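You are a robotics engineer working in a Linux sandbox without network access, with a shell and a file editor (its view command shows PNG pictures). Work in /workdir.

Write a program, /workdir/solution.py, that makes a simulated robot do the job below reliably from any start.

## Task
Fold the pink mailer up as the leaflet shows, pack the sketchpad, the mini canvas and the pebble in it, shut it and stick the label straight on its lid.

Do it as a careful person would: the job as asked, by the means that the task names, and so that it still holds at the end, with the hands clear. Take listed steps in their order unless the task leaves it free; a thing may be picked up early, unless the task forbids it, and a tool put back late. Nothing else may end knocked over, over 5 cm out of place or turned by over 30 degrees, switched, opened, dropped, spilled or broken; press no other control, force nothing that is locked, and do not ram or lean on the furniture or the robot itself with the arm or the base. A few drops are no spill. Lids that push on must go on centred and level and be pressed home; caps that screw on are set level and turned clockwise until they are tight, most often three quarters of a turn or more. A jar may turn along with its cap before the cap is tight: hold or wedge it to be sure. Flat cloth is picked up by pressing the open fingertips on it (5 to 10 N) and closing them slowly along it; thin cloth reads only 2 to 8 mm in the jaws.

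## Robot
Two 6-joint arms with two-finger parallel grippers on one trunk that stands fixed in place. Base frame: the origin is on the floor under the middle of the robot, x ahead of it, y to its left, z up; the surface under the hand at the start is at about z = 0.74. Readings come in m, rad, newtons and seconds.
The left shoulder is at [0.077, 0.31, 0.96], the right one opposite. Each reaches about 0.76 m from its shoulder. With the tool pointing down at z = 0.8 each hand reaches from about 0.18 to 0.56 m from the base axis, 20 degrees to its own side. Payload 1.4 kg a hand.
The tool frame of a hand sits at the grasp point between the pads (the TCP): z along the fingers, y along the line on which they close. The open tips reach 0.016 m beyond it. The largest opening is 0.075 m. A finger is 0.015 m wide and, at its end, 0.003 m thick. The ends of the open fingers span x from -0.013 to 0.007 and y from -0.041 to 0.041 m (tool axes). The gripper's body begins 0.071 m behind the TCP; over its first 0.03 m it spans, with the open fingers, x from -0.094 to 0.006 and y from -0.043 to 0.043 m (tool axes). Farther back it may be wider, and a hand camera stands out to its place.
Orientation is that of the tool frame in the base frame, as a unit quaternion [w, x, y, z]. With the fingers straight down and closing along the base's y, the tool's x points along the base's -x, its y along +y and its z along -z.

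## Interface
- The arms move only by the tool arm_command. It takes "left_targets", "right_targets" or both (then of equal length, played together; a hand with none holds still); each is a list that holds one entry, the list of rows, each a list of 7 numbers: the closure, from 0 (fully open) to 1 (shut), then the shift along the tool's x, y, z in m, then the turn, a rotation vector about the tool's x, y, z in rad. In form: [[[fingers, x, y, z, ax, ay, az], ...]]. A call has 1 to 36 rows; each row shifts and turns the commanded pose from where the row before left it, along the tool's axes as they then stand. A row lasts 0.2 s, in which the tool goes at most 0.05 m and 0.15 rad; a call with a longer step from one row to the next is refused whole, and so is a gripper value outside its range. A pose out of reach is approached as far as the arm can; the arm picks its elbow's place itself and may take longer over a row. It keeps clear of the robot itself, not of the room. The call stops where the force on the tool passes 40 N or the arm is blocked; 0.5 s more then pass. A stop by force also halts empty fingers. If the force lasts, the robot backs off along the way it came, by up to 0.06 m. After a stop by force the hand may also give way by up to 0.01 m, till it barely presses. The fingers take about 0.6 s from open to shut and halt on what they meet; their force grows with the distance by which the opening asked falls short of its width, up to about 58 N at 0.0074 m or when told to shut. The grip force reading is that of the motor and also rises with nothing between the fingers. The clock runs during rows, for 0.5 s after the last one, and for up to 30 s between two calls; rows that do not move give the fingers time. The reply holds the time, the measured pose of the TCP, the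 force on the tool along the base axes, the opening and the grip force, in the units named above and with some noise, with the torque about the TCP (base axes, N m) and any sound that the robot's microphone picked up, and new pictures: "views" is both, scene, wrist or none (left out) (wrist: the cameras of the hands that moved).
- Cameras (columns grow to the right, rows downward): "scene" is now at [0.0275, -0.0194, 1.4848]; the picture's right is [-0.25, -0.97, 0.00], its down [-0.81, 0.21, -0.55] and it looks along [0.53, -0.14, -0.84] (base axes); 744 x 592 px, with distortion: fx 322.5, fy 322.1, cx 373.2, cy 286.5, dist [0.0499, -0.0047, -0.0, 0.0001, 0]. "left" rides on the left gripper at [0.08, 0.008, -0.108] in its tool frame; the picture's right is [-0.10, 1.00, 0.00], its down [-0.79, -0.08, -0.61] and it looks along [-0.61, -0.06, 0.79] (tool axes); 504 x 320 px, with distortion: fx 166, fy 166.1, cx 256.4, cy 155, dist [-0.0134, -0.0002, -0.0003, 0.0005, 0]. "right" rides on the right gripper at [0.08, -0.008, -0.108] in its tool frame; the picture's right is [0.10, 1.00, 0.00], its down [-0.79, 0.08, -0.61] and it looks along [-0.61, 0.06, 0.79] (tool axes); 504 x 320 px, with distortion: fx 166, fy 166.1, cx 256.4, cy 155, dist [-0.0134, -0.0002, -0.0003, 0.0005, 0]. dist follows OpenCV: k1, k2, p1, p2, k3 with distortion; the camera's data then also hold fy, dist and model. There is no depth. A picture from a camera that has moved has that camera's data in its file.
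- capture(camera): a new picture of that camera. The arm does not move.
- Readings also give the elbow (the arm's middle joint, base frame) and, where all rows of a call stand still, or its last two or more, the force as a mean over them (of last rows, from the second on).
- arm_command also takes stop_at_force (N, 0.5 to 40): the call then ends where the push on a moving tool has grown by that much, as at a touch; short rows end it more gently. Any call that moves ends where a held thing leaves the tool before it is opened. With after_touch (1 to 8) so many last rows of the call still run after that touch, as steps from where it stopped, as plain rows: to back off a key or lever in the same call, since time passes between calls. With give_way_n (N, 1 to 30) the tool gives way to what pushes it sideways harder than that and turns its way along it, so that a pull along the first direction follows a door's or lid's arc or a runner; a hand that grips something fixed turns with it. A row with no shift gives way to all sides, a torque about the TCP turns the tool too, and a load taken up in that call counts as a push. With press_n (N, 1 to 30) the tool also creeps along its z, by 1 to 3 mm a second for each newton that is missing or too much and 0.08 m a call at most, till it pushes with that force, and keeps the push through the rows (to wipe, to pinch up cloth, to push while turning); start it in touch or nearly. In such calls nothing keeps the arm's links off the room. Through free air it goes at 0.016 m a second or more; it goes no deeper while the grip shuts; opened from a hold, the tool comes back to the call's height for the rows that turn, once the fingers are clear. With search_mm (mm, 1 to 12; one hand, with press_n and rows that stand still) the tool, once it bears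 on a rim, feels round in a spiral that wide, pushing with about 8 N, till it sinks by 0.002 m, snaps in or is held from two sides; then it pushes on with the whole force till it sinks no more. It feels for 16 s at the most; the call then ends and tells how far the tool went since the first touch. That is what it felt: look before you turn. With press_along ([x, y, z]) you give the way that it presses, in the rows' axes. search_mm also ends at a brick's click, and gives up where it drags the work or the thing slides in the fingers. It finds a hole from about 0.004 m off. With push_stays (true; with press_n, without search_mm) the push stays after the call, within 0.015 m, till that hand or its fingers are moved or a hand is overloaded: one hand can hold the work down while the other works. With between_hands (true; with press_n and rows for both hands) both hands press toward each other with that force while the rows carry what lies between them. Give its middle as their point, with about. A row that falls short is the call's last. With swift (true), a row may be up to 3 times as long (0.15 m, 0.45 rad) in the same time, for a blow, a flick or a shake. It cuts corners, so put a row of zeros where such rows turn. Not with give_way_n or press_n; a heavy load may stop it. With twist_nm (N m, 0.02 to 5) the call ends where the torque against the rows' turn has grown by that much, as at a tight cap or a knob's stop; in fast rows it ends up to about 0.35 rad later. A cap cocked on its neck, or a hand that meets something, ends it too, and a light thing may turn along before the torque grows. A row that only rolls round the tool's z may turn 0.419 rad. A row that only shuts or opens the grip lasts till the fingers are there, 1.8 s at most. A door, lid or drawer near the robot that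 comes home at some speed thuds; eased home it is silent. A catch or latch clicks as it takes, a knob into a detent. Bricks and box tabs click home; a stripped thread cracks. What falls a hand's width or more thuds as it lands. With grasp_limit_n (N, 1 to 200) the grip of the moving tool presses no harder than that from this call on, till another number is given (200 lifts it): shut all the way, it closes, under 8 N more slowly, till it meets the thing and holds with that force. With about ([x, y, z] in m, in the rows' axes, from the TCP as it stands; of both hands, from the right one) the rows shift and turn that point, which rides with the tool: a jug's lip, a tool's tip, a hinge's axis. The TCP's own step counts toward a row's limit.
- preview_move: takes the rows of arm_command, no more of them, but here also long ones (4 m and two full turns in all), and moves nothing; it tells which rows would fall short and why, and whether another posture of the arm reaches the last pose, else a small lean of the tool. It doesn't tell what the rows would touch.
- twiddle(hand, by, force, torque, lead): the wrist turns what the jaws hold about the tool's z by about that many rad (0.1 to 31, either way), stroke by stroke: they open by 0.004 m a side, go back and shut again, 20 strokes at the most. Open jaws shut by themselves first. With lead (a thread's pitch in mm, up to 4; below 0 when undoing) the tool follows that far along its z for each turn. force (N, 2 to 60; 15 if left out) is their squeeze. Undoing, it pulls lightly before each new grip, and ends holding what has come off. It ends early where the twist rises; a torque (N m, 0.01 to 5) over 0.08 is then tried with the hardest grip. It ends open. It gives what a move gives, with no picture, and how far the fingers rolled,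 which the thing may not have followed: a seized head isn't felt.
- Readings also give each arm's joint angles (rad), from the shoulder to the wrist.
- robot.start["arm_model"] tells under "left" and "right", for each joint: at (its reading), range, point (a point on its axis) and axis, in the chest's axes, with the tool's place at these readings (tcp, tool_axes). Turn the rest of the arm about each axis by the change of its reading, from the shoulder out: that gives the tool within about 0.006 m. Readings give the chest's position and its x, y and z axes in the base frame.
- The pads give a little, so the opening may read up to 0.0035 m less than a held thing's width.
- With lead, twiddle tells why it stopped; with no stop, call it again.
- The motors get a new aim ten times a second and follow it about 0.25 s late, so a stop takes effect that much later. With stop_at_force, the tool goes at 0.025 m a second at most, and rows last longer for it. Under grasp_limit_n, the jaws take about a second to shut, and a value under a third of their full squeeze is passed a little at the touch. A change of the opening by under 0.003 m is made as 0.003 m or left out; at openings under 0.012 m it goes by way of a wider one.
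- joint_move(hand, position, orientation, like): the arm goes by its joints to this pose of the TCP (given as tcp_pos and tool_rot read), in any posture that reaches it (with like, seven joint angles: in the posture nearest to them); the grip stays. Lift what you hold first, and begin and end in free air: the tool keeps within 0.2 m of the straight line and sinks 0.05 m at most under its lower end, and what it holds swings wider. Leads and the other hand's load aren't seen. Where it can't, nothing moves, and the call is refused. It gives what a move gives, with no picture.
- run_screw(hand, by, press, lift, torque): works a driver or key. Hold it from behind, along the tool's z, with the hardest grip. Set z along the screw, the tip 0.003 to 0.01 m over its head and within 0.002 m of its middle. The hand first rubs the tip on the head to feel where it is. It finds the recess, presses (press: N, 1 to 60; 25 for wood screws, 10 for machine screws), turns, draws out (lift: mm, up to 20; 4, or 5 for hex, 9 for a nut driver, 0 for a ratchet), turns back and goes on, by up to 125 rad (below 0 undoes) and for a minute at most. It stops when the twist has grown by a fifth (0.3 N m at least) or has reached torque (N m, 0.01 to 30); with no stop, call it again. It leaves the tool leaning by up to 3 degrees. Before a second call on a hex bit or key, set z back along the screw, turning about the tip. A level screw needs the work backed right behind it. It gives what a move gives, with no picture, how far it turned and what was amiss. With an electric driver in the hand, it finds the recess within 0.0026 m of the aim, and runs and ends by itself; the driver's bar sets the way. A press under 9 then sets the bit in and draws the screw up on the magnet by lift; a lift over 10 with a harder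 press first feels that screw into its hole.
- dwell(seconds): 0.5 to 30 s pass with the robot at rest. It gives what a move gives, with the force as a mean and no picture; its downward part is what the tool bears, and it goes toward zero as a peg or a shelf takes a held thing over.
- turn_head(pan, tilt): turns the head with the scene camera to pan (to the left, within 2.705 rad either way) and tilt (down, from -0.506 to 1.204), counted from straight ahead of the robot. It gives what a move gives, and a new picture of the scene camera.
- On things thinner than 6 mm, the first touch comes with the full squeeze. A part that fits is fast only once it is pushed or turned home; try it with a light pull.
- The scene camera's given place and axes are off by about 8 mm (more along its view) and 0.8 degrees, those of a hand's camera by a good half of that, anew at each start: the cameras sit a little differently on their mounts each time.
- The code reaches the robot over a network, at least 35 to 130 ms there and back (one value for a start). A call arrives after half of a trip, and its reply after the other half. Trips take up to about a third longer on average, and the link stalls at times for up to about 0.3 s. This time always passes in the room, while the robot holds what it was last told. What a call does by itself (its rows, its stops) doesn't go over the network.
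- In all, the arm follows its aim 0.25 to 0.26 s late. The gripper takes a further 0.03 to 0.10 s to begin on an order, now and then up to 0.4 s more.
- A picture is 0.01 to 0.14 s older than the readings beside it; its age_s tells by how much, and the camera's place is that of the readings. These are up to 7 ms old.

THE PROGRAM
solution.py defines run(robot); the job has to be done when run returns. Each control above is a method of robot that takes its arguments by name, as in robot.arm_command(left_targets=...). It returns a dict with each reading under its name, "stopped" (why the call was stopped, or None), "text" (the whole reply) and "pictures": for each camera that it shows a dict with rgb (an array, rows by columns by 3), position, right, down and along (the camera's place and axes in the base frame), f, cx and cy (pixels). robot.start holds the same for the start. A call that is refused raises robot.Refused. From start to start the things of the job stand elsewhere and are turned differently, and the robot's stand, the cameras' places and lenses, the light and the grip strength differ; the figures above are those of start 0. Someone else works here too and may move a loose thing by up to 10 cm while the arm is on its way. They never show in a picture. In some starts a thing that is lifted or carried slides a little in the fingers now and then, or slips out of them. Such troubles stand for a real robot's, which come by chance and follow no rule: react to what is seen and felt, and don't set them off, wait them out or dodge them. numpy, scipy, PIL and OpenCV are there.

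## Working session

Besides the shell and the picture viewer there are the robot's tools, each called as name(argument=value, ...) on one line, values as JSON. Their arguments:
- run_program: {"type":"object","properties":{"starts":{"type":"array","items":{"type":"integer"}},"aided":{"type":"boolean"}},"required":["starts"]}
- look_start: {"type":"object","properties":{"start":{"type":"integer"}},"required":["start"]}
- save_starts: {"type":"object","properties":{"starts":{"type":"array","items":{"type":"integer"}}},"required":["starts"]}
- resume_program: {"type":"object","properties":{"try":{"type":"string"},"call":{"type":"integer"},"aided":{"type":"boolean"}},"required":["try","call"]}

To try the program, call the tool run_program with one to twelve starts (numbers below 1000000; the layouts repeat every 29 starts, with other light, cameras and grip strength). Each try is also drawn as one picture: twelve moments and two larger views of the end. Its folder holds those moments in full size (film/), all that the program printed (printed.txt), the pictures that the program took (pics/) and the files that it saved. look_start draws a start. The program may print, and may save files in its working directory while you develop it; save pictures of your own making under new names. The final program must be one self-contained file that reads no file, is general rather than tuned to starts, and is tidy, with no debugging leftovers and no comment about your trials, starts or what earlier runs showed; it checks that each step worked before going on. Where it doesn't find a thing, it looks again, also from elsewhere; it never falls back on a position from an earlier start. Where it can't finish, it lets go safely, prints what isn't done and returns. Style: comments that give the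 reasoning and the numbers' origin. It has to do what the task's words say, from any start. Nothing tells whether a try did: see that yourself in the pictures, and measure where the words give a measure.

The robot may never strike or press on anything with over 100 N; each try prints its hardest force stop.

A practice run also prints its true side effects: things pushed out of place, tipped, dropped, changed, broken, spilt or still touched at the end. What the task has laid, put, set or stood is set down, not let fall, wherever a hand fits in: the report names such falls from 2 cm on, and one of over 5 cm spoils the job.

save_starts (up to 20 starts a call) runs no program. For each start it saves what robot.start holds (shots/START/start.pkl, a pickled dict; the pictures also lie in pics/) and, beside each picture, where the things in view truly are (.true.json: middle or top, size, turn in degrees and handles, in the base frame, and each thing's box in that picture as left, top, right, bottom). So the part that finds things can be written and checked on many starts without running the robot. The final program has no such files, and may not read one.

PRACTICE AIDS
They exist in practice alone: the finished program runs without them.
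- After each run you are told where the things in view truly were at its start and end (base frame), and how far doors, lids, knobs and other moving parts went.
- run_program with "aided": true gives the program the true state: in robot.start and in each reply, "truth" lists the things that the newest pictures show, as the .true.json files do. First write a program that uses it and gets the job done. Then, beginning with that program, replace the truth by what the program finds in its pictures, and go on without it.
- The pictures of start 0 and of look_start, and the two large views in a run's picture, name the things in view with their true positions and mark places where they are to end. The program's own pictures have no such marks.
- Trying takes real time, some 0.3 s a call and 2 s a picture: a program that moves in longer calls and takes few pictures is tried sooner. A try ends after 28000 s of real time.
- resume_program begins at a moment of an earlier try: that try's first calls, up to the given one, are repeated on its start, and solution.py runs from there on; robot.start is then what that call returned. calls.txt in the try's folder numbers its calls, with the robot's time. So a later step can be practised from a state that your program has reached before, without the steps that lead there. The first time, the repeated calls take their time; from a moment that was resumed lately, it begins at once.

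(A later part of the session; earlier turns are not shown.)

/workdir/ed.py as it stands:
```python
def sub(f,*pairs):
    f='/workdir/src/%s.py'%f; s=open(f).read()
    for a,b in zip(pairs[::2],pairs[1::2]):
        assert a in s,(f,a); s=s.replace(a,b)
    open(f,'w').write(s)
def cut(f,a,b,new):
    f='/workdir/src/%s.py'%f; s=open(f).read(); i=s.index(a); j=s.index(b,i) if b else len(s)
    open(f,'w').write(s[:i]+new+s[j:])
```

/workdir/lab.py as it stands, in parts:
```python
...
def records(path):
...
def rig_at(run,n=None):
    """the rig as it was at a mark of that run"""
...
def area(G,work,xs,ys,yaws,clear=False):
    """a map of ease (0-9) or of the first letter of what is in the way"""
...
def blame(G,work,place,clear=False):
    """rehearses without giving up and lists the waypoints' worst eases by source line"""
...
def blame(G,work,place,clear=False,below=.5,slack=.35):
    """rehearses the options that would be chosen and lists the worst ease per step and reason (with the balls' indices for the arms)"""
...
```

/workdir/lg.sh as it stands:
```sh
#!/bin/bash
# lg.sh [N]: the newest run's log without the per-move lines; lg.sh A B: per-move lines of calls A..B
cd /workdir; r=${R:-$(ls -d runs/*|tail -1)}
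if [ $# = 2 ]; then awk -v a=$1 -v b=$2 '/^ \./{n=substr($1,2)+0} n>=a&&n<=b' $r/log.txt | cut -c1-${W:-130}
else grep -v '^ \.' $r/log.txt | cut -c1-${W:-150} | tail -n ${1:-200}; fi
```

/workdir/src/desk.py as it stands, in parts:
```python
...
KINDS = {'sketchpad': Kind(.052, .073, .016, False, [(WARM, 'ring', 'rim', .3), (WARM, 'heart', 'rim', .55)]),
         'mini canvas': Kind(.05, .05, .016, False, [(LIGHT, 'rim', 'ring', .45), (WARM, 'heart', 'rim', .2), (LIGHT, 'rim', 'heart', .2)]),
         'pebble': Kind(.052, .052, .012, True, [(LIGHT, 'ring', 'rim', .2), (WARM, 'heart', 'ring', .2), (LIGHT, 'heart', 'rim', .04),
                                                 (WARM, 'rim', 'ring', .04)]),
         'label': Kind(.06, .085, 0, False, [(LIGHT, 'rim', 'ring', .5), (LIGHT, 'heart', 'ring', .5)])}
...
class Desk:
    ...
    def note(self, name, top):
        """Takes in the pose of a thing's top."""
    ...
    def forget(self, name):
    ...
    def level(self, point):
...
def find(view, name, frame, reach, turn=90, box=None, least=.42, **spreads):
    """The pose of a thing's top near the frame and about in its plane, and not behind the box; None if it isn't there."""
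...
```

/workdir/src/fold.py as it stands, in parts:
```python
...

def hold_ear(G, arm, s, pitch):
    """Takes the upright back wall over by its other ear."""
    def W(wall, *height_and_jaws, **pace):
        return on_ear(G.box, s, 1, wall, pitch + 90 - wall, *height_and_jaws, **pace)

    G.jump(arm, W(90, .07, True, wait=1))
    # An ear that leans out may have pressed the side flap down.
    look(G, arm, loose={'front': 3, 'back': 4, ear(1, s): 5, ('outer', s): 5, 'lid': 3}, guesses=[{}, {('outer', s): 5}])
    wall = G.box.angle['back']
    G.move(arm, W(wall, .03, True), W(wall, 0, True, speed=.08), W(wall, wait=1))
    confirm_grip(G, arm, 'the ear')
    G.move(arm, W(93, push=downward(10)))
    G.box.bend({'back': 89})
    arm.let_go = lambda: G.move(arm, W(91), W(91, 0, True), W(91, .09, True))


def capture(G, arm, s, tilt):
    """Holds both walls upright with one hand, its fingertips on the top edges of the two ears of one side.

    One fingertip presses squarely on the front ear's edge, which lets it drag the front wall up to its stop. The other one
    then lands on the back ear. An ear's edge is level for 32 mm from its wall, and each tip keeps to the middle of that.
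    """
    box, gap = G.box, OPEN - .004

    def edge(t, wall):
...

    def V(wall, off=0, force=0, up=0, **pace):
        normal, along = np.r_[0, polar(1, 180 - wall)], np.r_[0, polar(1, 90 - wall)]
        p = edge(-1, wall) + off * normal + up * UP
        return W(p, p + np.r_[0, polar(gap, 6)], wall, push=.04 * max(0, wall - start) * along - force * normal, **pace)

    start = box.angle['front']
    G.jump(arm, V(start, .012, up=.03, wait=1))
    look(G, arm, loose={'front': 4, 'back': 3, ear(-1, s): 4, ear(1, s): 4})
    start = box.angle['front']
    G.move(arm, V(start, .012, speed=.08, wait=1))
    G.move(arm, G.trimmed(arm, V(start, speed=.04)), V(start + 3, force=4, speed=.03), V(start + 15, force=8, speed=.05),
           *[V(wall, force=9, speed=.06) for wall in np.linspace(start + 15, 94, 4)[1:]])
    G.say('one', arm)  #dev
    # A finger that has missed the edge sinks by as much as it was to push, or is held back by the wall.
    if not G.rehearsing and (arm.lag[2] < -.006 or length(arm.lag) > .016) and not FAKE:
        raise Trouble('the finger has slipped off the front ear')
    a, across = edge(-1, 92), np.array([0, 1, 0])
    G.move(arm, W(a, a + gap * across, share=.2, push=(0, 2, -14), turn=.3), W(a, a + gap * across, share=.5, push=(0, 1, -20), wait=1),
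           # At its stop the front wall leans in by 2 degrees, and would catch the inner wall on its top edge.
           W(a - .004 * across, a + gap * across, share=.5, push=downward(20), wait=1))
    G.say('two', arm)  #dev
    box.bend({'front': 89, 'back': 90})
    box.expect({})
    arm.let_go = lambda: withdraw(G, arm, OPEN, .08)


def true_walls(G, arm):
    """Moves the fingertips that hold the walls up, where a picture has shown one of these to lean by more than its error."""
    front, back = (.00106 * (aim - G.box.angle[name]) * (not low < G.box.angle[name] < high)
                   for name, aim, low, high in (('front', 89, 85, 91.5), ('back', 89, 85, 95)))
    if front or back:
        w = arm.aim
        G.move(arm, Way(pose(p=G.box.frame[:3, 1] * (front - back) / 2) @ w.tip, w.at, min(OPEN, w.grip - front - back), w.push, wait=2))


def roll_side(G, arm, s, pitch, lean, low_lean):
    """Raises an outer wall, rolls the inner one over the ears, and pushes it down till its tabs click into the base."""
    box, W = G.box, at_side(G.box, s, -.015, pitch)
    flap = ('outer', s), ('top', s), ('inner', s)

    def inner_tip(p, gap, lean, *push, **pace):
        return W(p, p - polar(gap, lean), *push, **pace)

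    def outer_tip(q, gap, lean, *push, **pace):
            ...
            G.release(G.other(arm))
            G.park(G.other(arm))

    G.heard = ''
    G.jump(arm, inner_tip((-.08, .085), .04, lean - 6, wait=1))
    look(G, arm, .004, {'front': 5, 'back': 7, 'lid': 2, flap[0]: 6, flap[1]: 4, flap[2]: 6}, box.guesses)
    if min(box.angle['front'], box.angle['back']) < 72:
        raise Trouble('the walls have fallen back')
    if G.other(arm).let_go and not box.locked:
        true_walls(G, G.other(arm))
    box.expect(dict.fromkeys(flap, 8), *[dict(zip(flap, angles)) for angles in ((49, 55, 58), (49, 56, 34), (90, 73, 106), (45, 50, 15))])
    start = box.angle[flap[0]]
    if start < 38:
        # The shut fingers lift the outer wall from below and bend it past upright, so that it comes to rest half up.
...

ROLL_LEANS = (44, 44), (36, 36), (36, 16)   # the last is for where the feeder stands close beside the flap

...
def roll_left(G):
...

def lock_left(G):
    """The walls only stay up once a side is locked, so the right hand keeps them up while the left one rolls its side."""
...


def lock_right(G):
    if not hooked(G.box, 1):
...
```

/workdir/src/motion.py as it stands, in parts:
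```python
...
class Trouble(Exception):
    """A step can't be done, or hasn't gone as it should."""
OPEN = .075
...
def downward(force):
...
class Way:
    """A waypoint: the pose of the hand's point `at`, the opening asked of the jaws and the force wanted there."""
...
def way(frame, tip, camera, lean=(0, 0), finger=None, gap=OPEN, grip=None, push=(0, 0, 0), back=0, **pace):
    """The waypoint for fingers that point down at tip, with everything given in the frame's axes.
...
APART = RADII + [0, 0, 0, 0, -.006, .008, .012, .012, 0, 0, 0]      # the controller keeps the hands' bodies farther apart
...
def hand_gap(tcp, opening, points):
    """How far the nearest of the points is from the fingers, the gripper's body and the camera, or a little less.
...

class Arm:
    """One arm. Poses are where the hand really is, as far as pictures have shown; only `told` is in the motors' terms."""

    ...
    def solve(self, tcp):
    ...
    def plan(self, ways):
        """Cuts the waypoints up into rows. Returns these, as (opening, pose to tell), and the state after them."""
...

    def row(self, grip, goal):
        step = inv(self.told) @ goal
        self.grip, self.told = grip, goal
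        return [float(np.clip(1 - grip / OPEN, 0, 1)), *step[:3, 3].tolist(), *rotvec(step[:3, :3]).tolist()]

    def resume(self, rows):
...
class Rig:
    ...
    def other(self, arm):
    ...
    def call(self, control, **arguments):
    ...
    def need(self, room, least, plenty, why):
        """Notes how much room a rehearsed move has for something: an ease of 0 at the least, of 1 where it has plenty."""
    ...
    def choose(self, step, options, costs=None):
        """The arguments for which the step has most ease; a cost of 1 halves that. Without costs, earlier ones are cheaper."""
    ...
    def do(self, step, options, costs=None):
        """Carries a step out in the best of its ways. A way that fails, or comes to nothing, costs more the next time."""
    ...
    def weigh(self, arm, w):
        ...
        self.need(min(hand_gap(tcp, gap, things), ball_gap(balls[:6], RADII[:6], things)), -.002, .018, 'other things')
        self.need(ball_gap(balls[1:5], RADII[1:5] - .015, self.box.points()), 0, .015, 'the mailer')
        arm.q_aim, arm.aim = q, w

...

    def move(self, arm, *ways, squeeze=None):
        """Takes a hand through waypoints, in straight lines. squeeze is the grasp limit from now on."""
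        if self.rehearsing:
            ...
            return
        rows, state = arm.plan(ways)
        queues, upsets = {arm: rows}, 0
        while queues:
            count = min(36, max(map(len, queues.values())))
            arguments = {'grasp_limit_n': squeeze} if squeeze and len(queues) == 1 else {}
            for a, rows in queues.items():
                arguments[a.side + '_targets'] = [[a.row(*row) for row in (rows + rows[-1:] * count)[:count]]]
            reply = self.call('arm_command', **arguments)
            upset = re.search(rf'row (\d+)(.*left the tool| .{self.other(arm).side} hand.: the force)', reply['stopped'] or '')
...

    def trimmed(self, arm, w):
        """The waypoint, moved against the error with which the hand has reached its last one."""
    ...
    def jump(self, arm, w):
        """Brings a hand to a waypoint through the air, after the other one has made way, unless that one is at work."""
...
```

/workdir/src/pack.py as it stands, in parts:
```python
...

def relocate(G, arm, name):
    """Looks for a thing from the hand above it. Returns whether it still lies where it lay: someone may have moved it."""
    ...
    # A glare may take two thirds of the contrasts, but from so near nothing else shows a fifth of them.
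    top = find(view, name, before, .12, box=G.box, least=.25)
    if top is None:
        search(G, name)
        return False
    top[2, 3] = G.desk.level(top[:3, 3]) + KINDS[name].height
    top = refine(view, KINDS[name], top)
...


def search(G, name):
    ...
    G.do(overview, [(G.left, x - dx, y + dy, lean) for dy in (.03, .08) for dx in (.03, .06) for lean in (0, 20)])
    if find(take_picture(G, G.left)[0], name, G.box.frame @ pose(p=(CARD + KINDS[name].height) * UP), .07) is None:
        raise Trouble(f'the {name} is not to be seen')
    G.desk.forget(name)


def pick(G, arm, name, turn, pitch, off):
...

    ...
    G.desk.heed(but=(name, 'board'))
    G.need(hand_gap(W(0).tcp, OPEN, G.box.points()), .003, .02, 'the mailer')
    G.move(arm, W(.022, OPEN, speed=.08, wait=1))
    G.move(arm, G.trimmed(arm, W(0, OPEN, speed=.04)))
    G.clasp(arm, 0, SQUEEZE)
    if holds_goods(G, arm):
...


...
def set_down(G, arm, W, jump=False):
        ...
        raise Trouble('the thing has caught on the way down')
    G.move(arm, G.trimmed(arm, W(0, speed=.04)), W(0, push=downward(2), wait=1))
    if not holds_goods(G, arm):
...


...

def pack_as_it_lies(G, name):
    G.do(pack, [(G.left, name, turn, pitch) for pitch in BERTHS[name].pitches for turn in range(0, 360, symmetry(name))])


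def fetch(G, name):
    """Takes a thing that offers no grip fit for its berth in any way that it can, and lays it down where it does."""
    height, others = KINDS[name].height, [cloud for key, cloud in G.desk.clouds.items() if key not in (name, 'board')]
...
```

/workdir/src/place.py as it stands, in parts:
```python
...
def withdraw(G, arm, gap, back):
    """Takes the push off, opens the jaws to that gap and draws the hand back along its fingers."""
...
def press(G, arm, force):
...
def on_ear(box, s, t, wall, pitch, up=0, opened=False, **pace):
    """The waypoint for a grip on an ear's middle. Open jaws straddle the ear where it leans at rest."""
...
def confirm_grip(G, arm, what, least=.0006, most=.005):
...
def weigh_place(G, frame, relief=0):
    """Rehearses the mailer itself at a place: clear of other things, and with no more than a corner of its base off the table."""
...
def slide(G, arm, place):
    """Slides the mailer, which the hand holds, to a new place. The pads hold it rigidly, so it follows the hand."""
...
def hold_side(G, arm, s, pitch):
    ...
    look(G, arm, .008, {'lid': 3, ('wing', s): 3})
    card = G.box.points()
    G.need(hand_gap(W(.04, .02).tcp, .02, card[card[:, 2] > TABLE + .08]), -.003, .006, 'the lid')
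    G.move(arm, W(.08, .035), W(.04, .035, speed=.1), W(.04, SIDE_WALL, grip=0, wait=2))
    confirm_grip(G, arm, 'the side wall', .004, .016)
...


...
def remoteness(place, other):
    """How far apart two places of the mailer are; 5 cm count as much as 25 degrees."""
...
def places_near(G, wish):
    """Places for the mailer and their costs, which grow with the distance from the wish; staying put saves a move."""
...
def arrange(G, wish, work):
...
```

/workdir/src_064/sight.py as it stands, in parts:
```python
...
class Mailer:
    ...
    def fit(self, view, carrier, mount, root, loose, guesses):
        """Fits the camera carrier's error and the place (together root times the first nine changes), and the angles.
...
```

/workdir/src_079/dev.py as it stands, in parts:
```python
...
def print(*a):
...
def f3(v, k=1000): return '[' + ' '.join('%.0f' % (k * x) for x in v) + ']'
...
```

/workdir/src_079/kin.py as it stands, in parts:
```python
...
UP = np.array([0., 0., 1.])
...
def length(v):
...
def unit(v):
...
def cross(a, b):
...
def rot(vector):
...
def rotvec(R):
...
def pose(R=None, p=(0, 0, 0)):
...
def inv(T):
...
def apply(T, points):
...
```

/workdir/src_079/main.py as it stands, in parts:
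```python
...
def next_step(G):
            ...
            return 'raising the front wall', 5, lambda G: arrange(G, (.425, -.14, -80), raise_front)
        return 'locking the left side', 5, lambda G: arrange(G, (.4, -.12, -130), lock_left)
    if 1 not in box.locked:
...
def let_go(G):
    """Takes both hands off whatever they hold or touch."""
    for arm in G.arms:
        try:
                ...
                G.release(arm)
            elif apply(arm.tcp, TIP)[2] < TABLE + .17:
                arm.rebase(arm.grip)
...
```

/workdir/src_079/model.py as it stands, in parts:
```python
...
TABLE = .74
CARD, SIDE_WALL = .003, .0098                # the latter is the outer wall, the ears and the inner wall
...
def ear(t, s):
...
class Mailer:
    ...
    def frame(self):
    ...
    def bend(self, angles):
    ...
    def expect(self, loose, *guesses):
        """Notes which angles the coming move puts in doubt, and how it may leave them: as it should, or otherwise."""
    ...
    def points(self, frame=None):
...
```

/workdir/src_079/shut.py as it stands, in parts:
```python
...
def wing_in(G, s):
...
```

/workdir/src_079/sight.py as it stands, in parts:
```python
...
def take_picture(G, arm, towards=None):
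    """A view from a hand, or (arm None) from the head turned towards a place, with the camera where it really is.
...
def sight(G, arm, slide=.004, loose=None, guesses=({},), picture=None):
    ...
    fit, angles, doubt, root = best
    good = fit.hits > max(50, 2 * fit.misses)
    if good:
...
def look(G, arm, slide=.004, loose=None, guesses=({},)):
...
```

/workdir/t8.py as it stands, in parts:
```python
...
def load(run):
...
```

```bash
cd /workdir; grep -rh "other arm" runs/0[0-7]*/printed.txt runs/0[0-7]*/log.txt 2>/dev/null | grep -v "ease\|out of reach" | cut -c1-260 | head -3; python3 - <<'E'
import pickle
d=pickle.load(open('prev.pkl','rb')); print(type(d),len(d)); 
x=d if isinstance(d,list) else list(d.values())
print(str(x[0])[:600])
E
grep -n "preview\|def \|class " dry.py | head -20; sed -n 1,133p src/model.py | grep -v '^$' | sed -n 50,125p
```

```text
locking the left side: no room to roll side: the other arm
<class 'list'> 350
(array([[-1.  ,  0.  ,  0.  ,  0.36],
       [ 0.  ,  1.  ,  0.  , -0.38],
       [ 0.  ,  0.  , -1.  ,  0.9 ],
       [ 0.  ,  0.  ,  0.  ,  1.  ]]), array([[-0.95671498, -0.25040888,  0.14829643,  0.3329    ],
       [-0.27441043,  0.94590525, -0.17309583, -0.5282    ],
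       [-0.09692964, -0.20629746, -0.97367654,  0.833     ],
       [ 0.        ,  0.        ,  0.        ,  1.        ]]), 30, [-0.22779206806397664, 0.34766249093702944, 0.0, 1.7352063037087597, 1.05692087710971, 1.5714162145824133, -0.22758622101815684], [-0.22921217201859298, 0.34810784716745946, 0.0, 1.7342666603186754, 
4:def truth(i):
6:class Fake:
7:    class Refused(Exception): pass
8:    def __init__(S,i):
11:    def reply(S):
15:    def arm_command(S,left_targets=None,right_targets=None,**k):
21:    def __getattr__(S,n): return lambda **k: S.reply()
def spread_over(outline, step):
    """Points on a polygon's rim and within it, with z = 0."""
    lines = [np.arange(low + step, high - step / 2, step) for low, high in zip(outline.min(axis=0), outline.max(axis=0))]
    grid = np.dstack(np.meshgrid(*lines)).reshape(-1, 2)
    return np.pad(np.vstack([around(outline, step), grid[inside(grid, outline)]]), ((0, 0), (0, 1)))
def rectangle(width, depth):
    return np.array([(1, 1), (-1, 1), (-1, -1), (1, -1)]) * [width / 2, depth / 2]
SURFACES = [spread_over(outline, .018) for outline in OUTLINES]
def panel_poses(angles):
    """The pose of each panel's middle plane in the mailer's frame, for the creases' angles in the order of NAMES."""
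    poses = {}
    for (name, (parent, point, outward, _)), angle in zip(PANELS.items(), angles):
        R = rot(math.radians(angle) * np.array([outward[1], -outward[0], 0.]))
        p = np.array([*point, 0]) / 1000
        poses[name] = poses.get(parent, pose(p=[0, 0, CARD / 2])) @ pose(R, p - R @ p)
    return np.array(list(poses.values()))
def card_points(angles):
    return np.vstack([apply(T, points) for T, points in zip(panel_poses(angles), SURFACES)])
def on_table(x, y, yaw):
    return pose(spin(yaw), [x, y, TABLE])
def place_of(T):
    return np.array([T[0, 3], T[1, 3], heading_of(T)])
def rolled(angle, s):
    return angle['outer', s] > 75
def rest_after(bend):
    """Where a crease springs back to: it is elastic up to 23 degrees and keeps two thirds of what goes beyond."""
    return max(0, .68 * (bend - 23))
class Mailer:
    """What is known of the mailer: its place (x, y, heading of its X) and the angles of its creases."""
    def __init__(self, place):
        self.place, self.angle, self.locked = np.array(place, float), dict.fromkeys(NAMES, 0.), ()
        self.loose, self.guesses = {}, [{}]
    @property
    def frame(self):
        return on_table(*self.place)
    def bend(self, angles):
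        self.angle = {**self.angle, **angles}
    def expect(self, loose, *guesses):
        """Notes which angles the coming move puts in doubt, and how it may leave them: as it should, or otherwise."""
        self.loose, self.guesses = loose, [*guesses, {name: self.angle[name] for name in loose}]
    def points(self, frame=None):
        return apply(self.frame if frame is None else frame, card_points(tuple(self.angle.values())))
```

```bash
cd /workdir; grep -rl "preview" runs/*/calls.txt | head; for r in $(grep -rl "preview" runs/*/calls.txt | head -3); do d=$(dirname $r); grep -h "other arm" $d/*.txt | head -2 | cut -c1-400; done; sed -n 6,22p dry.py
```

```text
runs/003_start7/calls.txt
runs/011_start7/calls.txt
class Fake:
    class Refused(Exception): pass
    def __init__(S,i):
        S.start=pickle.load(open(f'/workdir/shots/{i}/start.pkl','rb')); S.start['truth']=truth(i); S.t=0
        S.T={k:linkage(s,np.delete(S.start[k+'_joint angles'],2)).tool for k,s in (('left',-1),('right',1))}; S.g=dict(left=.075,right=.075)
    def reply(S):
        r=dict(S.start,stopped=None,text='',t=S.t,pictures={})
        for k,s in (('left',-1),('right',1)): r[k+'_joint angles']=np.insert(joints(s,S.T[k]),2,0).tolist(); r[k+'_opening']=S.g[k]
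        return r
    def arm_command(S,left_targets=None,right_targets=None,**k):
        for s,rows in (('left',left_targets),('right',right_targets)):
            for row in rows[0] if rows else []:
                assert length(np.array(row[1:4]))<=.05 and length(np.array(row[4:]))<=.15
                S.T[s]=S.T[s]@pose(rot(row[4:]),row[1:4]); S.g[s]=.075*(1-row[0])
        S.t+=.6+.2*len((left_targets or right_targets)[0]); return S.reply()
    def __getattr__(S,n): return lambda **k: S.reply()
if __name__=='__main__':
```

```bash
cd /workdir; cp solution.py /tmp/solution_080.py; cat > solution.py <<'E'
import time
def run(robot):
    for rows in ([[0,0,-.2,0,0,0,0],[0,0,-.2,0,0,0,0],[0,0,-.14,0,0,0,0],[0,0,.2,0,0,0,0]], [[0,0,-.05,0,0,0,0]]*3, [[0,0,-.014,0,0,0,0]]*36):
        t=time.time(); r=robot.preview_move(left_targets=[rows]); print(list(r), r['stopped'], r['text'][:700], time.time()-t)
E
```

```text
(no output)
```

run_program(starts=[0], aided=true)

```text
start 0: the program ran to its end; ended at 0 s after 3 calls; force stops 0; side effects: none; picture: runs/081_start0/film.png
truly, at the start (base frame, m): pink mailer middle [0.41, -0.205, 0.741], turned -80.0 degrees; sketchpad middle [0.33, 0.119, 0.754], turned 3.0 degrees; pink mailer inside top [0.414, -0.205, 0.743], turned -80.0 degrees; mini canvas middle [0.408, 0.166, 0.754], turned -81.0 degrees; pebble middle [0.415, 0.087, 0.755], turned 95.0 degrees; label middle [0.542, 0.138, 0.821], turned -85.0 degrees; pink mailer left front ear middle [0.302, -0.106, 0.741], turned to -0.0 degrees (shut 90.0, open 0.0); pink mailer left outer wall middle [0.389, -0.082, 0.741], turned to -0.0 degrees (shut 90.0, open 0.0); pink mailer front wall middle [0.321, -0.221, 0.741], turned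 to 0.0 degrees (shut 90.0, open 0.0); pink mailer left wall top middle [0.383, -0.048, 0.741], turned to 0.0 degrees (shut 90.0, open 0.0); pink mailer left inner wall middle [0.377, -0.014, 0.741], turned to 0.0 degrees (shut 90.0, open 0.0); pink mailer left back ear middle [0.478, -0.076, 0.741], turned to 0.0 degrees (shut 90.0, open 0.0); pink mailer back wall middle [0.5, -0.19, 0.741], turned to -0.0 degrees (shut 90.0, open 0.0); pink mailer right front ear middle [0.342, -0.335, 0.741], turned to -0.0 degrees (shut 90.0, open 0.0); pink mailer right outer wall middle [0.432, -0.329, 0.741], turned to -0.0 degrees (shut 90.0, open 0.0); pink mailer left lid wing middle [0.57, -0.071, 0.741], turned to 0.0 degrees (shut 90.0, open 0.0)
truly, at the end (base frame, m): pink mailer middle [0.41, -0.205, 0.741], turned -80.0 degrees; sketchpad middle [0.33, 0.119, 0.754], turned 3.0 degrees; pink mailer inside top [0.414, -0.205, 0.743], turned -80.0 degrees; mini canvas middle [0.408, 0.166, 0.754], turned -81.0 degrees; pebble middle [0.415, 0.087, 0.755], turned 95.0 degrees; label middle [0.542, 0.138, 0.821], turned -85.0 degrees; pink mailer left front ear middle [0.302, -0.106, 0.741], turned to -0.0 degrees (shut 90.0, open 0.0); pink mailer left outer wall middle [0.389, -0.082, 0.741], turned to -0.0 degrees (shut 90.0, open 0.0); pink mailer front wall middle [0.321, -0.221, 0.741], turned to 0.0 degrees (shut 90.0, open 0.0); pink mailer left wall top middle [0.383, -0.048, 0.741], turned to 0.0 degrees (shut 90.0, open 0.0); pink mailer left inner wall middle [0.377, -0.014, 0.741], turned to 0.0 degrees (shut 90.0, open 0.0); pink mailer left back ear middle [0.478, -0.076, 0.741], turned to 0.0 degrees (shut 90.0, open 0.0); pink mailer back wall middle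 [0.5, -0.19, 0.741], turned to -0.0 degrees (shut 90.0, open 0.0); pink mailer right front ear middle [0.342, -0.335, 0.741], turned to -0.0 degrees (shut 90.0, open 0.0); pink mailer right outer wall middle [0.432, -0.329, 0.741], turned to -0.0 degrees (shut 90.0, open 0.0); pink mailer left lid wing middle [0.57, -0.071, 0.741], turned to 0.0 degrees (shut 90.0, open 0.0)
truly, parts that move: pink mailer left front ear turns from 90 (shut) to 0 (open) degrees: -0 at the start, -0 to -0 on the way, -0 at the end; pink mailer left outer wall turns from 90 (shut) to 0 (open) degrees: -0 at the start, -0 to -0 on the way, -0 at the end; pink mailer front wall turns from 90 (shut) to 0 (open) degrees: 0 at the start, 0 to 0 on the way, 0 at the end; pink mailer left wall top turns from 90 (shut) to 0 (open) degrees: 0 at the start, 0 to 0 on the way, 0 at the end; pink mailer left inner wall turns from 90 (shut) to 0 (open) degrees: 0 at the start, 0 to 0 on the way, 0 at the end; pink mailer left back ear turns from 90 (shut) to 0 (open) degrees: 0 at the start, 0 to 0 on the way, 0 at the end; pink mailer back wall turns from 90 (shut) to 0 (open) degrees: -0 at the start, -0 to -0 on the way, -0 at the end; pink mailer right front ear turns from 90 (shut) to 0 (open) degrees: -0 at the start, -0 to -0 on the way, -0 at the end
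['stopped', 'text', 'left hand would fall short', 'truth', 'pictures'] None left hand would fall short: row 3, 4 (row 3: the arm would meet the other arm; short by 0.084 m and 0.0 rad; another posture of the arm reaches the last pose) 0.26238274574279785
['stopped', 'text', 'every row is in reach', 'truth', 'pictures'] None every row is in reach 0.14893269538879395
['stopped', 'text', 'left hand would fall short', 'truth', 'pictures'] None left hand would fall short: row 33, 34, 35, 36 (row 33: the arm would meet the other arm; short by 0.006 m and 0.0 rad; no clear posture reaches the last pose from here; it does with the tool turned by [-0.524, 0.0, 0.0] rad about the base axes) 0.288266658782959
```

```bash
cd /workdir; cp -r src src_080; cat > e.py <<'E'
from ed import *
sub('motion','''    def row(self, grip, goal):
        step = inv(self.told) @ goal
        self.grip, self.told = grip, goal
        return [float(np.clip(1 - grip / OPEN, 0, 1)), *step[:3, 3].tolist(), *rotvec(step[:3, :3]).tolist()]
''','''    def row(self, grip, goal):
        row = row_between(self.told, goal, grip)
        self.grip, self.told = grip, goal
        return row
''','''class Arm:
''','''def row_between(start, goal, grip):
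    step = inv(start) @ goal
    return [float(np.clip(1 - grip / OPEN, 0, 1)), *step[:3, 3].tolist(), *rotvec(step[:3, :3]).tolist()]


class Arm:
''','''    def move(self, arm, *ways, squeeze=None):
''','''    def crowded(self, arm, rows):
        """Whether the controller would halt these rows before the other arm; the balls tell that only to 2 cm."""
        if length(self.other(arm).told[:3, 3] - rows[-1][1][:3, 3]) > .4:
            return False
        goals = [arm.told] + [goal for _, goal in rows[::-math.ceil(len(rows) / 36)][::-1]]
        targets = [row_between(a, b, arm.grip) for a, b in zip(goals, goals[1:])]
        return 'other arm' in self.call('preview_move', **{arm.side + '_targets': [targets]})['text']

    def dodged(self, arm, w):
        """The waypoint with the hand leaning 3 degrees away from the other arm, if it is near that."""
        balls, others = arm.balls(arm.solve(w.tcp)), self.other(arm).balls(self.other(arm).q_aim)
        gaps = cdist(balls, others) - APART[:, None] - APART
        i, j = np.unravel_index(gaps.argmin(), gaps.shape)
        turn = rot(.05 * (gaps[i, j] < .06) * unit(cross(balls[i] - w.tip[:3, 3], balls[i] - others[j])))
        return Way(pose(turn @ w.tip[:3, :3], w.tip[:3, 3]), w.at, w.grip, w.push, w.speed, w.turn, w.wait)

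    def move(self, arm, *ways, squeeze=None):
''','''        rows, state = arm.plan(ways)
        queues''','''        rows, state = arm.plan(ways)
        for _ in range(4):
            if not self.crowded(arm, rows):
                break
            print('DODGE', self.robot.n)  #dev
            ways = [self.dodged(arm, w) for w in ways]
            rows, state = arm.plan(ways)
        queues''',
"self.box.points()), 0, .015, 'the mailer')","self.box.points()), .003, .018, 'the mailer')")
sub('sight',"good = fit.hits > max(50, 2 * fit.misses)","good = fit.hits > max(50, 15 + 1.6 * fit.misses)")
cut('fold','def hold_ear(','def capture(','''def hold_ear(G, arm, s, pitch):
    """Takes the upright back wall over by its other ear."""
    def W(wall, *height_and_jaws, inwards=0, **pace):
        w = on_ear(G.box, s, 1, wall, pitch + 90 - wall, *height_and_jaws, **pace)
        w.tip[:3, 3] -= s * inwards * G.box.frame[:3, 0]
        return w

    # A side flap that has been rolled in vain hangs over the ears, and the outer finger pushes it aside from within.
    overhang = G.box.angle['outer', s] > 38
    G.jump(arm, W(90, .07 + .025 * overhang, True, inwards=.045 * overhang, wait=1))
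    # An ear that leans out may have pressed the side flap down.
    look(G, arm, .006, {'front': 3, 'back': 4, ear(1, s): 5, ('outer', s): 5, 'lid': 3}, [{}, {('outer', s): 5}])
    wall = G.box.angle['back']
    G.move(arm, W(wall, .034, True, inwards=.045 * overhang), W(wall, .034, True, speed=.06), W(wall, 0, True, speed=.08), W(wall, wait=1))
    confirm_grip(G, arm, 'the ear')
    G.move(arm, W(95, push=downward(10)))
    G.box.bend({'back': 89, **{('outer', s): 22} * overhang} if False else {'back': 89, ('outer', s): min(G.box.angle['outer', s], 28)})
    arm.let_go = lambda: G.move(arm, W(91), W(91, 0, True), W(91, .09, True))


''')
sub('fold',"G.box.bend({'back': 89, **{('outer', s): 22} * overhang} if False else {'back': 89, ('outer', s): min(G.box.angle['outer', s], 28)})","G.box.bend({'back': 89, ('outer', s): min(G.box.angle['outer', s], 28)})",
"look(G, arm, loose={'front': 4, 'back': 3, ear(-1, s): 4, ear(1, s): 4})","look(G, arm, loose={'front': 4, 'back': 3, ear(-1, s): 4, ear(1, s): 4, ('outer', -s): 6})",
"""    box.expect({})
    arm.let_go = lambda: withdraw(G, arm, OPEN, .08)""","""    box.expect({}, {}, {('outer', -s): 42}, {'back': 46}, {'front': 45})
    arm.let_go = lambda: withdraw(G, arm, OPEN, .08)""",
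"""    if G.other(arm).let_go and not box.locked:
        true_walls(G, G.other(arm))
""","")
cut('fold','def true_walls(','def roll_side(','')
cut('fold','def lock_left(','def lock_right(','''def raise_back(G, place):
    """Stands the back wall up, and slides the blank to a place by it: with its lid upright it fits where it didn't."""
    G.do(hold_base, [(G.left, -.015, -.042, (-13, pitch)) for pitch in (-27, -33)])
    G.do(raise_wall, [(G.right, 1, 1, first, last, True) for first, last in ((25, -42), (25, -34), (18, -42), (32, -28))])
    if remoteness(place, G.box.place) > .25:
        slide(G, G.right, place)
        press(G, G.right, 6)
    G.do(hold_ear, [(G.left, -1, pitch) for pitch in EAR_PITCHES])


def close_left(G):
    """The walls only stay up once a side is locked, so the right hand keeps them up while the left one rolls its side."""
    G.do(capture, [(G.right, 1, tilt) for tilt in (3, 6)])
    for _ in range(4):
        roll_left(G)
        if G.box.locked:
            return
    raise Trouble('the left side has not clicked')


def lock_left(G):
    def close_at(G, place):
        G.box.place = place
        G.box.bend({'back': 90, 'base': 0})
        weigh_place(G, G.box.frame)
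        G.move(G.right, on_ear(G.box, 1, 1, 94, -38))
        G.right.let_go = lambda: None
        G.do(hold_ear, [(G.left, -1, pitch) for pitch in EAR_PITCHES])
        close_left(G)

    places, costs = places_near(G, (.39, -.12, -130))
    place, = G.choose(close_at, [(place,) for place in places[1:]], costs[1:])
    arrange(G, place, lambda G: raise_back(G, place))
    close_left(G)


''')
sub('fold',"ROLL_LEANS = (44","EAR_PITCHES = (-33, -38, -43, -27)\nROLL_LEANS = (44")
sub('main',"lambda G: arrange(G, (.4, -.12, -130), lock_left)","lock_left",
'''    """Takes both hands off whatever they hold or touch."""
    for arm in G.arms:''','''    """Takes both hands off whatever they hold or touch: the one at work first, and again if the other one was in its way."""
    for arm in 2 * sorted(G.arms, key=lambda arm: arm.let_go is not None):''',
"TABLE + .17:","TABLE + .14:")
sub('pack',"    G.move(arm, G.trimmed(arm, W(0, OPEN, speed=.04)))\n","    # The things are no thicker than the hand's error in height, so the fingertips feel for what they lie on.\n    G.move(arm, G.trimmed(arm, W(0, OPEN, speed=.04)), G.trimmed(arm, W(-.003, OPEN, push=downward(2))))\n",
"W(0, push=downward(2), wait=1))","W(-.003, push=downward(2), wait=1))",
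"""    top = find(view, name, before, .12, box=G.box, least=.25)
""","""    top = find(view, name, before, .12, box=None if in_box(G, name) else G.box, least=.25)
""","    top[2, 3] = G.desk.level(top[:3, 3]) + KINDS[name].height","    top[2, 3] = (TABLE + CARD if in_box(G, name) else G.desk.level(top[:3, 3])) + KINDS[name].height",
"def relocate(",'''def in_box(G, name):
    return (abs(apply(inv(G.box.frame), G.desk.things[name][:3, 3])[:2]) < (.085, .058)).all()


def relocate(''',
"""    if find(take_picture(G, G.left)[0], name, G.box.frame @ pose(p=(CARD + KINDS[name].height) * UP), .07) is None:
        raise Trouble(f'the {name} is not to be seen')
    G.desk.forget(name)
""","""    top = find(take_picture(G, G.left)[0], name, G.box.frame @ pose(p=(CARD + KINDS[name].height) * UP), .07)
    if top is None:
        raise Trouble(f'the {name} is not to be seen')
    G.desk.note(name, top)
""",
"""    G.need(hand_gap(W(0).tcp, OPEN, G.box.points()), .003, .02, 'the mailer')
""","""    card = G.box.points()
    G.need(hand_gap(W(0).tcp, OPEN, card[card[:, 2] > TABLE + .008]), .003, .02, 'the mailer')
""",
"""        pack_as_it_lies(G, name)
    else:
        fetch(G, name)""","""        pack_as_it_lies(G, name)
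    elif in_box(G, name):
        print(f'the {name} has fallen into the mailer, where the fingers have no room to take it again')
        G.desk.forget(name)
    else:
        fetch(G, name)""")
E
python3 e.py; R=runs/080_start0 W=150 ./lg.sh 300 360 | grep -v '^ \.'; R=runs/080_start0 W=110 ./lg.sh 332 346 | grep '^ \.'
```

```text
> fold_wing L -1 40 20 
look306 l  160/9 dm[2 -4 -0] d[1 -4 0] h[-0 0 -0]0.1 lid=-1(-1) Lw=-0(-0)
pinched Lt=80 Lw=168 tuck=27 dm[2 8 -3] 
look310 l  171/20 dm[5 -3 -0] d[4 4 -1] h[-0 0 0]0.1 lid=3 Lt=90(80) Lw=91(91)
== folding the wings | call 310 t 716 real 1113 [400 -83 -82]
> hold_there -42 (0.385 -0.1 -103) 
look314 l  215/49 dm[2 -3 -0] d[-2 0 0] h[-1 0 -1]0.7 lid=1(0) Lt=90(80) Li=90(99) Lw=92(91)
> fold_wing R 1 40 12 
look320 r  148/5 dm[-2 0 0] d[-5 6 -0] h[-1 0 1]0.3 lid=-1(0) Lt=90(80) Li=90(100) Rw=-2(-1)
pinched Li=100 Lt=80 Rw=170 tuck=33 dm[-0 -1 -0] 
look325 r  172/12 dm[-0 -1 -1] d[-0 -2 -1] h[0 -0 -0]0.2 lid=-1 Lt=90(80) Li=90(100) Rw=95(94)
== shutting the lid | call 325 t 754 real 1180 [379 -95 -104]
> bring_there (0.379 -0.0949 -104) ease 0.71 the trunk 
> break_lid R 0 25 
look332 r  114/10 dm[3 0 1] d[2 3 0] h[1 0 1]0.1 lid=-1(-1) tuck=42(40) Lt=90(80) Lw=92(90) Rw=95(94)
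entry Lt=80 tuck=98 dm[-3 -0 -1] 
broken Lt=80 lid=35 tuck=96 dm[-2 -0 -1] 
look338 r  114/3 dm[1 -0 0] d[11 -1 1] h[-0 0 -0]0.0 lid=17(16) tuck=56(54) Lt=90(80)
> shut_lid R 0 25 
look340 r  110/4 dm[0 2 1] d[-1 2 0] h[-0 -0 -0]0.0 lid=17(16) tuck=57(54) Lt=90(80) Lw=92(90) Rw=95(94)
look342 r  114/23 dm[-1 -2 -0] d[5 -5 -1] h[-0 0 -0]0.3 lid=33(32) tuck=97(96) Lt=90(80)
look344 r  142/24 dm[-1 -2 -0] d[0 -0 -0] h[0 0 0]0.1 lid=48(46) tuck=105(104) Lt=90(80)
look346 r BAD 83/44 dm[-1 -1 -0] d[0 1 0] h[-0 -0 -0]0.1 lid=55(56) tuck=112(110) Lt=90(80)
shutting the lid: the mailer is not as it was thought to be
== looking round | call 346 t 796 real 1236 [395 -95 -103]
look350 s  179/3 dm[-1 -2 -0] d[5 2 1] h[-0 0 1]0.0 lid=29(28) tuck=67(61)
> overview R 0.36 -0.263 -20 
look352 r  223/20 dm[-1 0 -0] d[0 2 0] h[0 -2 -0]0.1 Lt=90(79)
look353 r  276/9 dm[-1 0 -0] d[0 0 -0] h[0 0 -0]0.1 lid=28(28) tuck=60(61) Lt=90(79)
== shutting the lid | call 353 t 811 real 1263 [410 -141 -94]
> bring_there (0.41 -0.141 -94.1) ease 0.71 out of reach 
> shut_lid R 0 33 
look355 r  103/4 dm[2 2 0] d[3 1 0] h[-0 0 0]0.1 lid=28(28) tuck=62(61) Lt=90(79) Lw=90(90) Rw=91(94)
look357 r  109/20 dm[2 1 -1] d[5 -1 -1] h[-1 0 -1]0.2 lid=49(48) tuck=97(98) Lt=90(79)
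look359 r  129/21 dm[1 0 0] d[9 -1 0] h[0 0 0]0.2 lid=52(51) tuck=95(96) Lt=90(79)
look361 r  119/16 dm[-0 0 0] d[7 -1 -0] h[0 1 0]0.1 lid=64(63) tuck=88(88) Lt=90(79)
 .333 r [2 39 170] e [2 -2 5] [-0 -0 -0] F [0 -2 5] g30.9/1 
 .335 r [3 -13 146] e [3 -14 -2] [-3 -1 0] F [-1 -1 4] g30.6/1 
 .337 r [1 13 239] e [1 1 -2] [-0 -0 -0] F [1 -1 -2] g51.6/0 
 .339 r [-0 -2 245] e [-0 -0 1] [-0 0 0] F [-0 1 0] g67.5/0 
 .341 r [1 -1 135] e [1 -3 3] [-1 -0 -0] F [2 -3 3] g54.3/2 
 .343 r [-3 -19 122] e [-3 -9 1] [-2 1 0] F [-1 -2 3] g42.0/1 
 .345 r [-2 -29 109] e [-2 -6 0] [-1 1 0] F [-1 0 3] g34.5/2 
```

```bash
cd /workdir; R=runs/080_start15 W=130 ./lg.sh 355 400 | grep -v '^ \.\|^look\|^find' | head -30; cat > t1.py <<'E'
import lab,sys
from lab import *
lab.FAKE=True
run='runs/080_start15'
n=[m['n'] for m in records(run+'/marks.pkl') if m['name']=='folding the wings'][0]
G=rig_at(run,n); print(G.box.place,n)
def W(s):
    def f(G):
        def h(G,p):
            hold_side(G,G.arms[s<0],-s,p); press(G,G.arms[s<0],8); wing_in(G,s)
        G.do(h,[(p,) for p in (-35,-42,-28)])
    return f
s=int(sys.argv[1])
area(G,W(s),[.34,.36,.38,.40,.42,.44],np.arange(-.27,.02,.03),[-135,-125,-115,-105,-95,-85,-75,-65,-55])
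E
(python3 t1.py -1 > /tmp/a4 & python3 t1.py 1 > /tmp/a15; wait); cat /tmp/a4 /tmp/a15
```

```text
packed pebble [34 -19 12] 12 tilt 0
== folding the tuck flap | call 369 t 868 real 1354 [320 -188 -174]
> bring_there (0.44 -0.24 -89) ease 0.47 the table's edge 
> carry L -1 -38 (0.44 -0.24 -89) ease 0.47 the table's edge 
> hold_there -35 (0.436 -0.246 -89.6) 
> fold_tuck L -1 0 115 
> from_there 45 0.04 
tuck Lt=85 Ri=98 Rt=82 tuck=106 dm[4 4 -1] 
== folding the wings | call 390 t 930 real 1462 [434 -248 -90]
> hold_there -35 (0.415 -0.14 -90) ease 0.03 out of reach 
folding the wings: no room to fold wing: out of reach
== looking round | call 393 t 953 real 1515 [423 -207 -97]
[  0.43  -0.25 -89.99] 390
yaw x=0.34     x=0.36     x=0.38     x=0.40     x=0.42     x=0.44     y -0.27 0.0
-135 tttcctttcc ttttcttttc tttttttttc rrccccccrr rrrrrccrcc rrrrccrrcc
-125 tttctttcct tttttttttc tttctttttc tttcccrrrc rrrrrccrcc rrrrrccrcc
-115 ttttcttttc tttctttccc tttccctttt tttctrrccc rrrrrccrrc rrrrrccrcc
-105 tttttttccc tttctttttc tttccctccc rrrcrccrrc rrrcrccccc rrrrrrrrrc
 -95 ttttccccct ttttcccccc tttctttttc rrjcj0000c rrrcjj000c rrrccccrrc
 -85 ttttcccctt tttctttttc jjjcj0000c jjjc01000c jjjcccc00c jjjcccc00c
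 -75 tttctttttt jjjjcccjcc jjjccccjcc jjcjcjcc0c jjjccjj00c jjjccjj00c
 -65 jjjjccjjcj jjjccccccc jjjjjjjjcc jjjccjjccc jjcccjjjjc jjjcjjjjcc
 -55 jjjjccjjjj jjjjcccjjj jjjccjcccc jjjccjjjcc jjjjccjccc jjcjjjjjjj
[  0.43  -0.25 -89.99] 390
yaw x=0.34     x=0.36     x=0.38     x=0.40     x=0.42     x=0.44     y -0.27 0.0
-135 666ccjjjcc 9940cjjjjc 99300jjjjc 99ccccccjo 99100ccjcc 4930ccjjcc
-125 778c000ccj 9950000jjc 993c000jjc 991ccc0jjc 99000ccjcc 99100cc0cc
-115 6770c0000c 988c000ccc 995ccc000o 793c000ccc 57000cc00c 19000cc0cc
-105 tttttttccc j35c00000c j07ccc0ccc rj4c0cc00c rj1c0ccccc rrj000000c
 -95 ttttccccct ttttcccccc rjjc00000c rrjc00000c rrrcj1000c rrrcccc00c
 -85 ttttcccctt rttctttttc rttctttttc rrrcrrjj0c rrrccccrrc rrrccccrrc
 -75 rttctttttt rtttccctcc rttcccctcc rrcrcrccrc rrrccrrrrc rrrccrrrrc
 -65 rrttccttct rrtccccccc rrttttttcc rrrccrrccc rrcccrrrrc rrrcrrrrcc
 -55 rrjtcctttt rrrtcccttt rrrcctcccc rrrccrrrcc rrrrccrccc rrcrrrrrrr
```

```bash
cd /workdir; cat > t1.py <<'E'
import lab,sys
from lab import *
run='runs/080_start15'
for name in ('creasing the blank','folding the wings'):
  n=[m['n'] for m in records(run+'/marks.pkl') if m['name']==name][0]
  G=rig_at(run,n)
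  for k,c in G.desk.clouds.items():
    if len(c): print(k,len(c),f3(c.min(0)),f3(c.max(0)),end='; ')
  print(G.desk.outline[:,0].min())
E
python3 t1.py;  grep -h '^find\|^packed\|^packing\|^> \(pack\|bring\|lay_d\)' runs/080_start15/log.txt | cut -c1-90 | tail -32
```

```text
sketchpad 108 [336 -96 746] [422 -22 762]; mini canvas 81 [336 1 746] [397 61 762]; pebble 81 [416 -20 746] [468 32 758]; feeder 322 [384 111 746] [531 257 819]; label 98 [403 94 821] [485 193 821]; leaflet 728 [585 -900 740] [795 0 1020]; board 83 [315 -105 746] [585 255 746]; clutter 168 [300 -855 740] [720 -645 790]; 0.23
feeder 322 [384 111 746] [531 257 819]; label 98 [403 94 821] [485 193 821]; leaflet 728 [585 -900 740] [795 0 1020]; board 83 [315 -105 746] [585 255 746]; clutter 168 [300 -855 740] [720 -645 790]; 0.23
find 12 sketchpad 0.93 [379 -59 762] 71 err[-4 -4]1
find 12 mini canvas 0.88 [366 31 762] -14 err[-4 -4]-0
find 12 pebble 1.17 [442 6 758] 0 err[-4 -5]18
find 12 label 1.31 [444 143 821] -18 err[-5 -4]0
> bring_there (0.43 -0.31 -126) ease 0.49 the card meets things 
> bring_there (0.36 -0.3 -121) ease 0.33 the card meets things 
> bring_there (0.4 -0.3 -90) 
> bring_there (0.385 -0.32 -62) 
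> bring_there (0.44 -0.18 -130) ease 0.02 the card meets things 
> bring_there (0.45 -0.195 -126) ease 0.05 the card meets things 
> bring_there (0.427 -0.223 -131) ease 0.04 the other arm 
> bring_there (0.427 -0.223 -131) ease 0.04 the other arm 
> bring_there (0.325 -0.2 -170) ease 0.19 the table's edge 
> bring_there (0.325 -0.185 -174) ease 0.49 the card meets things 
> pack L sketchpad 180 30 ease 0.32 the mailer 
find 329 sketchpad 1.37 [377 -55 762] 71 err[-5 0]1
packed sketchpad [-31 11 11] 0 tilt 0
> pack L mini canvas 270 35 ease 0.98 the trunk 
find 343 mini canvas 0.84 [363 38 762] -103 err[-7 2]1
packed mini canvas [35 33 11] -1 tilt 0
> pack L pebble 240 17 ease 0.76 out of reach 
find 357 pebble 1.31 [441 15 758] 0 err[-5 4]18
packed pebble [34 -19 12] 12 tilt 0
> bring_there (0.44 -0.24 -89) ease 0.47 the table's edge 
```

```bash
cd /workdir; cat > t1.py <<'E'
import lab,sys
from lab import *
lab.FAKE=True
run='runs/080_start15'
n=[m['n'] for m in records(run+'/marks.pkl') if m['name']=='folding the wings'][0]
G=rig_at(run,n)
s=-1
def f(G):
    def h(G,p):
        hold_side(G,G.arms[s<0],-s,p); press(G,G.arms[s<0],8); wing_in(G,s)
    G.do(h,[(p,) for p in (-35,-42,-28)])
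if sys.argv[1]=='b':
  for p in (.40,-.24,-85),(.38,-.21,-85),(.42,-.24,-75),(.38,-.24,-70): blame(G,f,p)
else:
  for lean in (30,40,50):
    print(lean)
    area(G,lambda G:G.do(fold_wing,[(G.left,-1,lean,t) for t in (12,16,8,20,4,26,32)]),[.34,.36,.38,.40,.42,.44],np.arange(-.27,-.14,.03),[-125,-110,-95,-80,-65,-50],clear=True)
E
(python3 t1.py b > /tmp/a4 & python3 t1.py a > /tmp/a15; wait); cat /tmp/a4 /tmp/a15
```

```text
(0.4, -0.24, -85) 
 > h -35: 
 > fold_wing L -1 40 12: ends -0.06 l[-167 83 162]; ends -2.71 l[-48 27 130]; ends -2.59 l[-62 -0 132];
(0.38, -0.21, -85) things 0.23 ; 
 > h -35: trunk -0.14 r[90 -22 40]; 
 > fold_wing L -1 40 12: ends 0.34 l[-167 83 162]; ends -2.54 l[-48 27 130]; ends -2.40 l[-62 -0 132];
(0.42, -0.24, -75) 
 > h -35: 
 > fold_wing L -1 40 12: ends -1.83 l[-167 83 162]; ends -4.28 l[-48 27 130]; ends -4.20 l[-62 -0 132];
(0.38, -0.24, -70) 
 > h -35: 
 > fold_wing L -1 40 12: ends -3.24 l[-167 83 162]; ends -5.60 l[-48 27 130]; ends -5.55 l[-62 -0 132];
30
yaw x=0.34 x=0.36 x=0.38 x=0.40 x=0.42 x=0.44 y -0.27 -0.15000000000000002
-125 rrrrr  rrrrr  rrrrr  rrrrr  rrrrr  rrrrr 
-110 rrrrr  rrrrr  rrrrr  rrrrr  rrrrr  rrrrr 
 -95 rrr49  rrr16  rrrr2  rrrrr  rrrrr  rrrrr 
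 -80 jjj05  rjj37  rr159  rrr15  rrrr4  rrrrr 
 -65 jjjjj  jjjjj  jjjjj  jjjjj  jjjjj  jjjjj 
 -50 jjjjj  jjjjj  jjjjj  jjjjj  jjjjj  jjjjj 
40
yaw x=0.34 x=0.36 x=0.38 x=0.40 x=0.42 x=0.44 y -0.27 -0.15000000000000002
-125 rrrrr  rrrrr  rrrrr  rrrrr  rrrrr  rrrrr 
-110 rrrrr  rrrrr  rrrrr  rrrrr  rrrrr  rrrrr 
 -95 rr169  rrr38  rrrr3  rrrrr  rrrrr  rrrrr 
 -80 jjj16  jjj39  rj169  rrr36  rrrr5  rrrrr 
 -65 jjjjj  jjjjj  jjjjj  jjjjj  jjjjj  jjjjj 
 -50 jjjjj  jjjjj  jjjjj  jjjjj  jjjjj  jjjjj 
50
yaw x=0.34 x=0.36 x=0.38 x=0.40 x=0.42 x=0.44 y -0.27 -0.15000000000000002
-125 rrrrr  rrrrr  rrrrr  rrrrr  rrrrr  rrrrr 
-110 rrrrr  rrrrr  rrrrr  rrrrr  rrrrr  rrrrr 
 -95 rr179  rrr18  rrrr2  rrrrr  rrrrr  rrrrr 
 -80 jjjj6  jjj29  jjj59  rr046  rrrr4  rrrr0 
 -65 jjjjj  jjjjj  jjjjj  jjjjj  jjjjj  jjjjj 
 -50 jjjjj  jjjjj  jjjjj  jjjjj  jjjjj  jjjjj 
```

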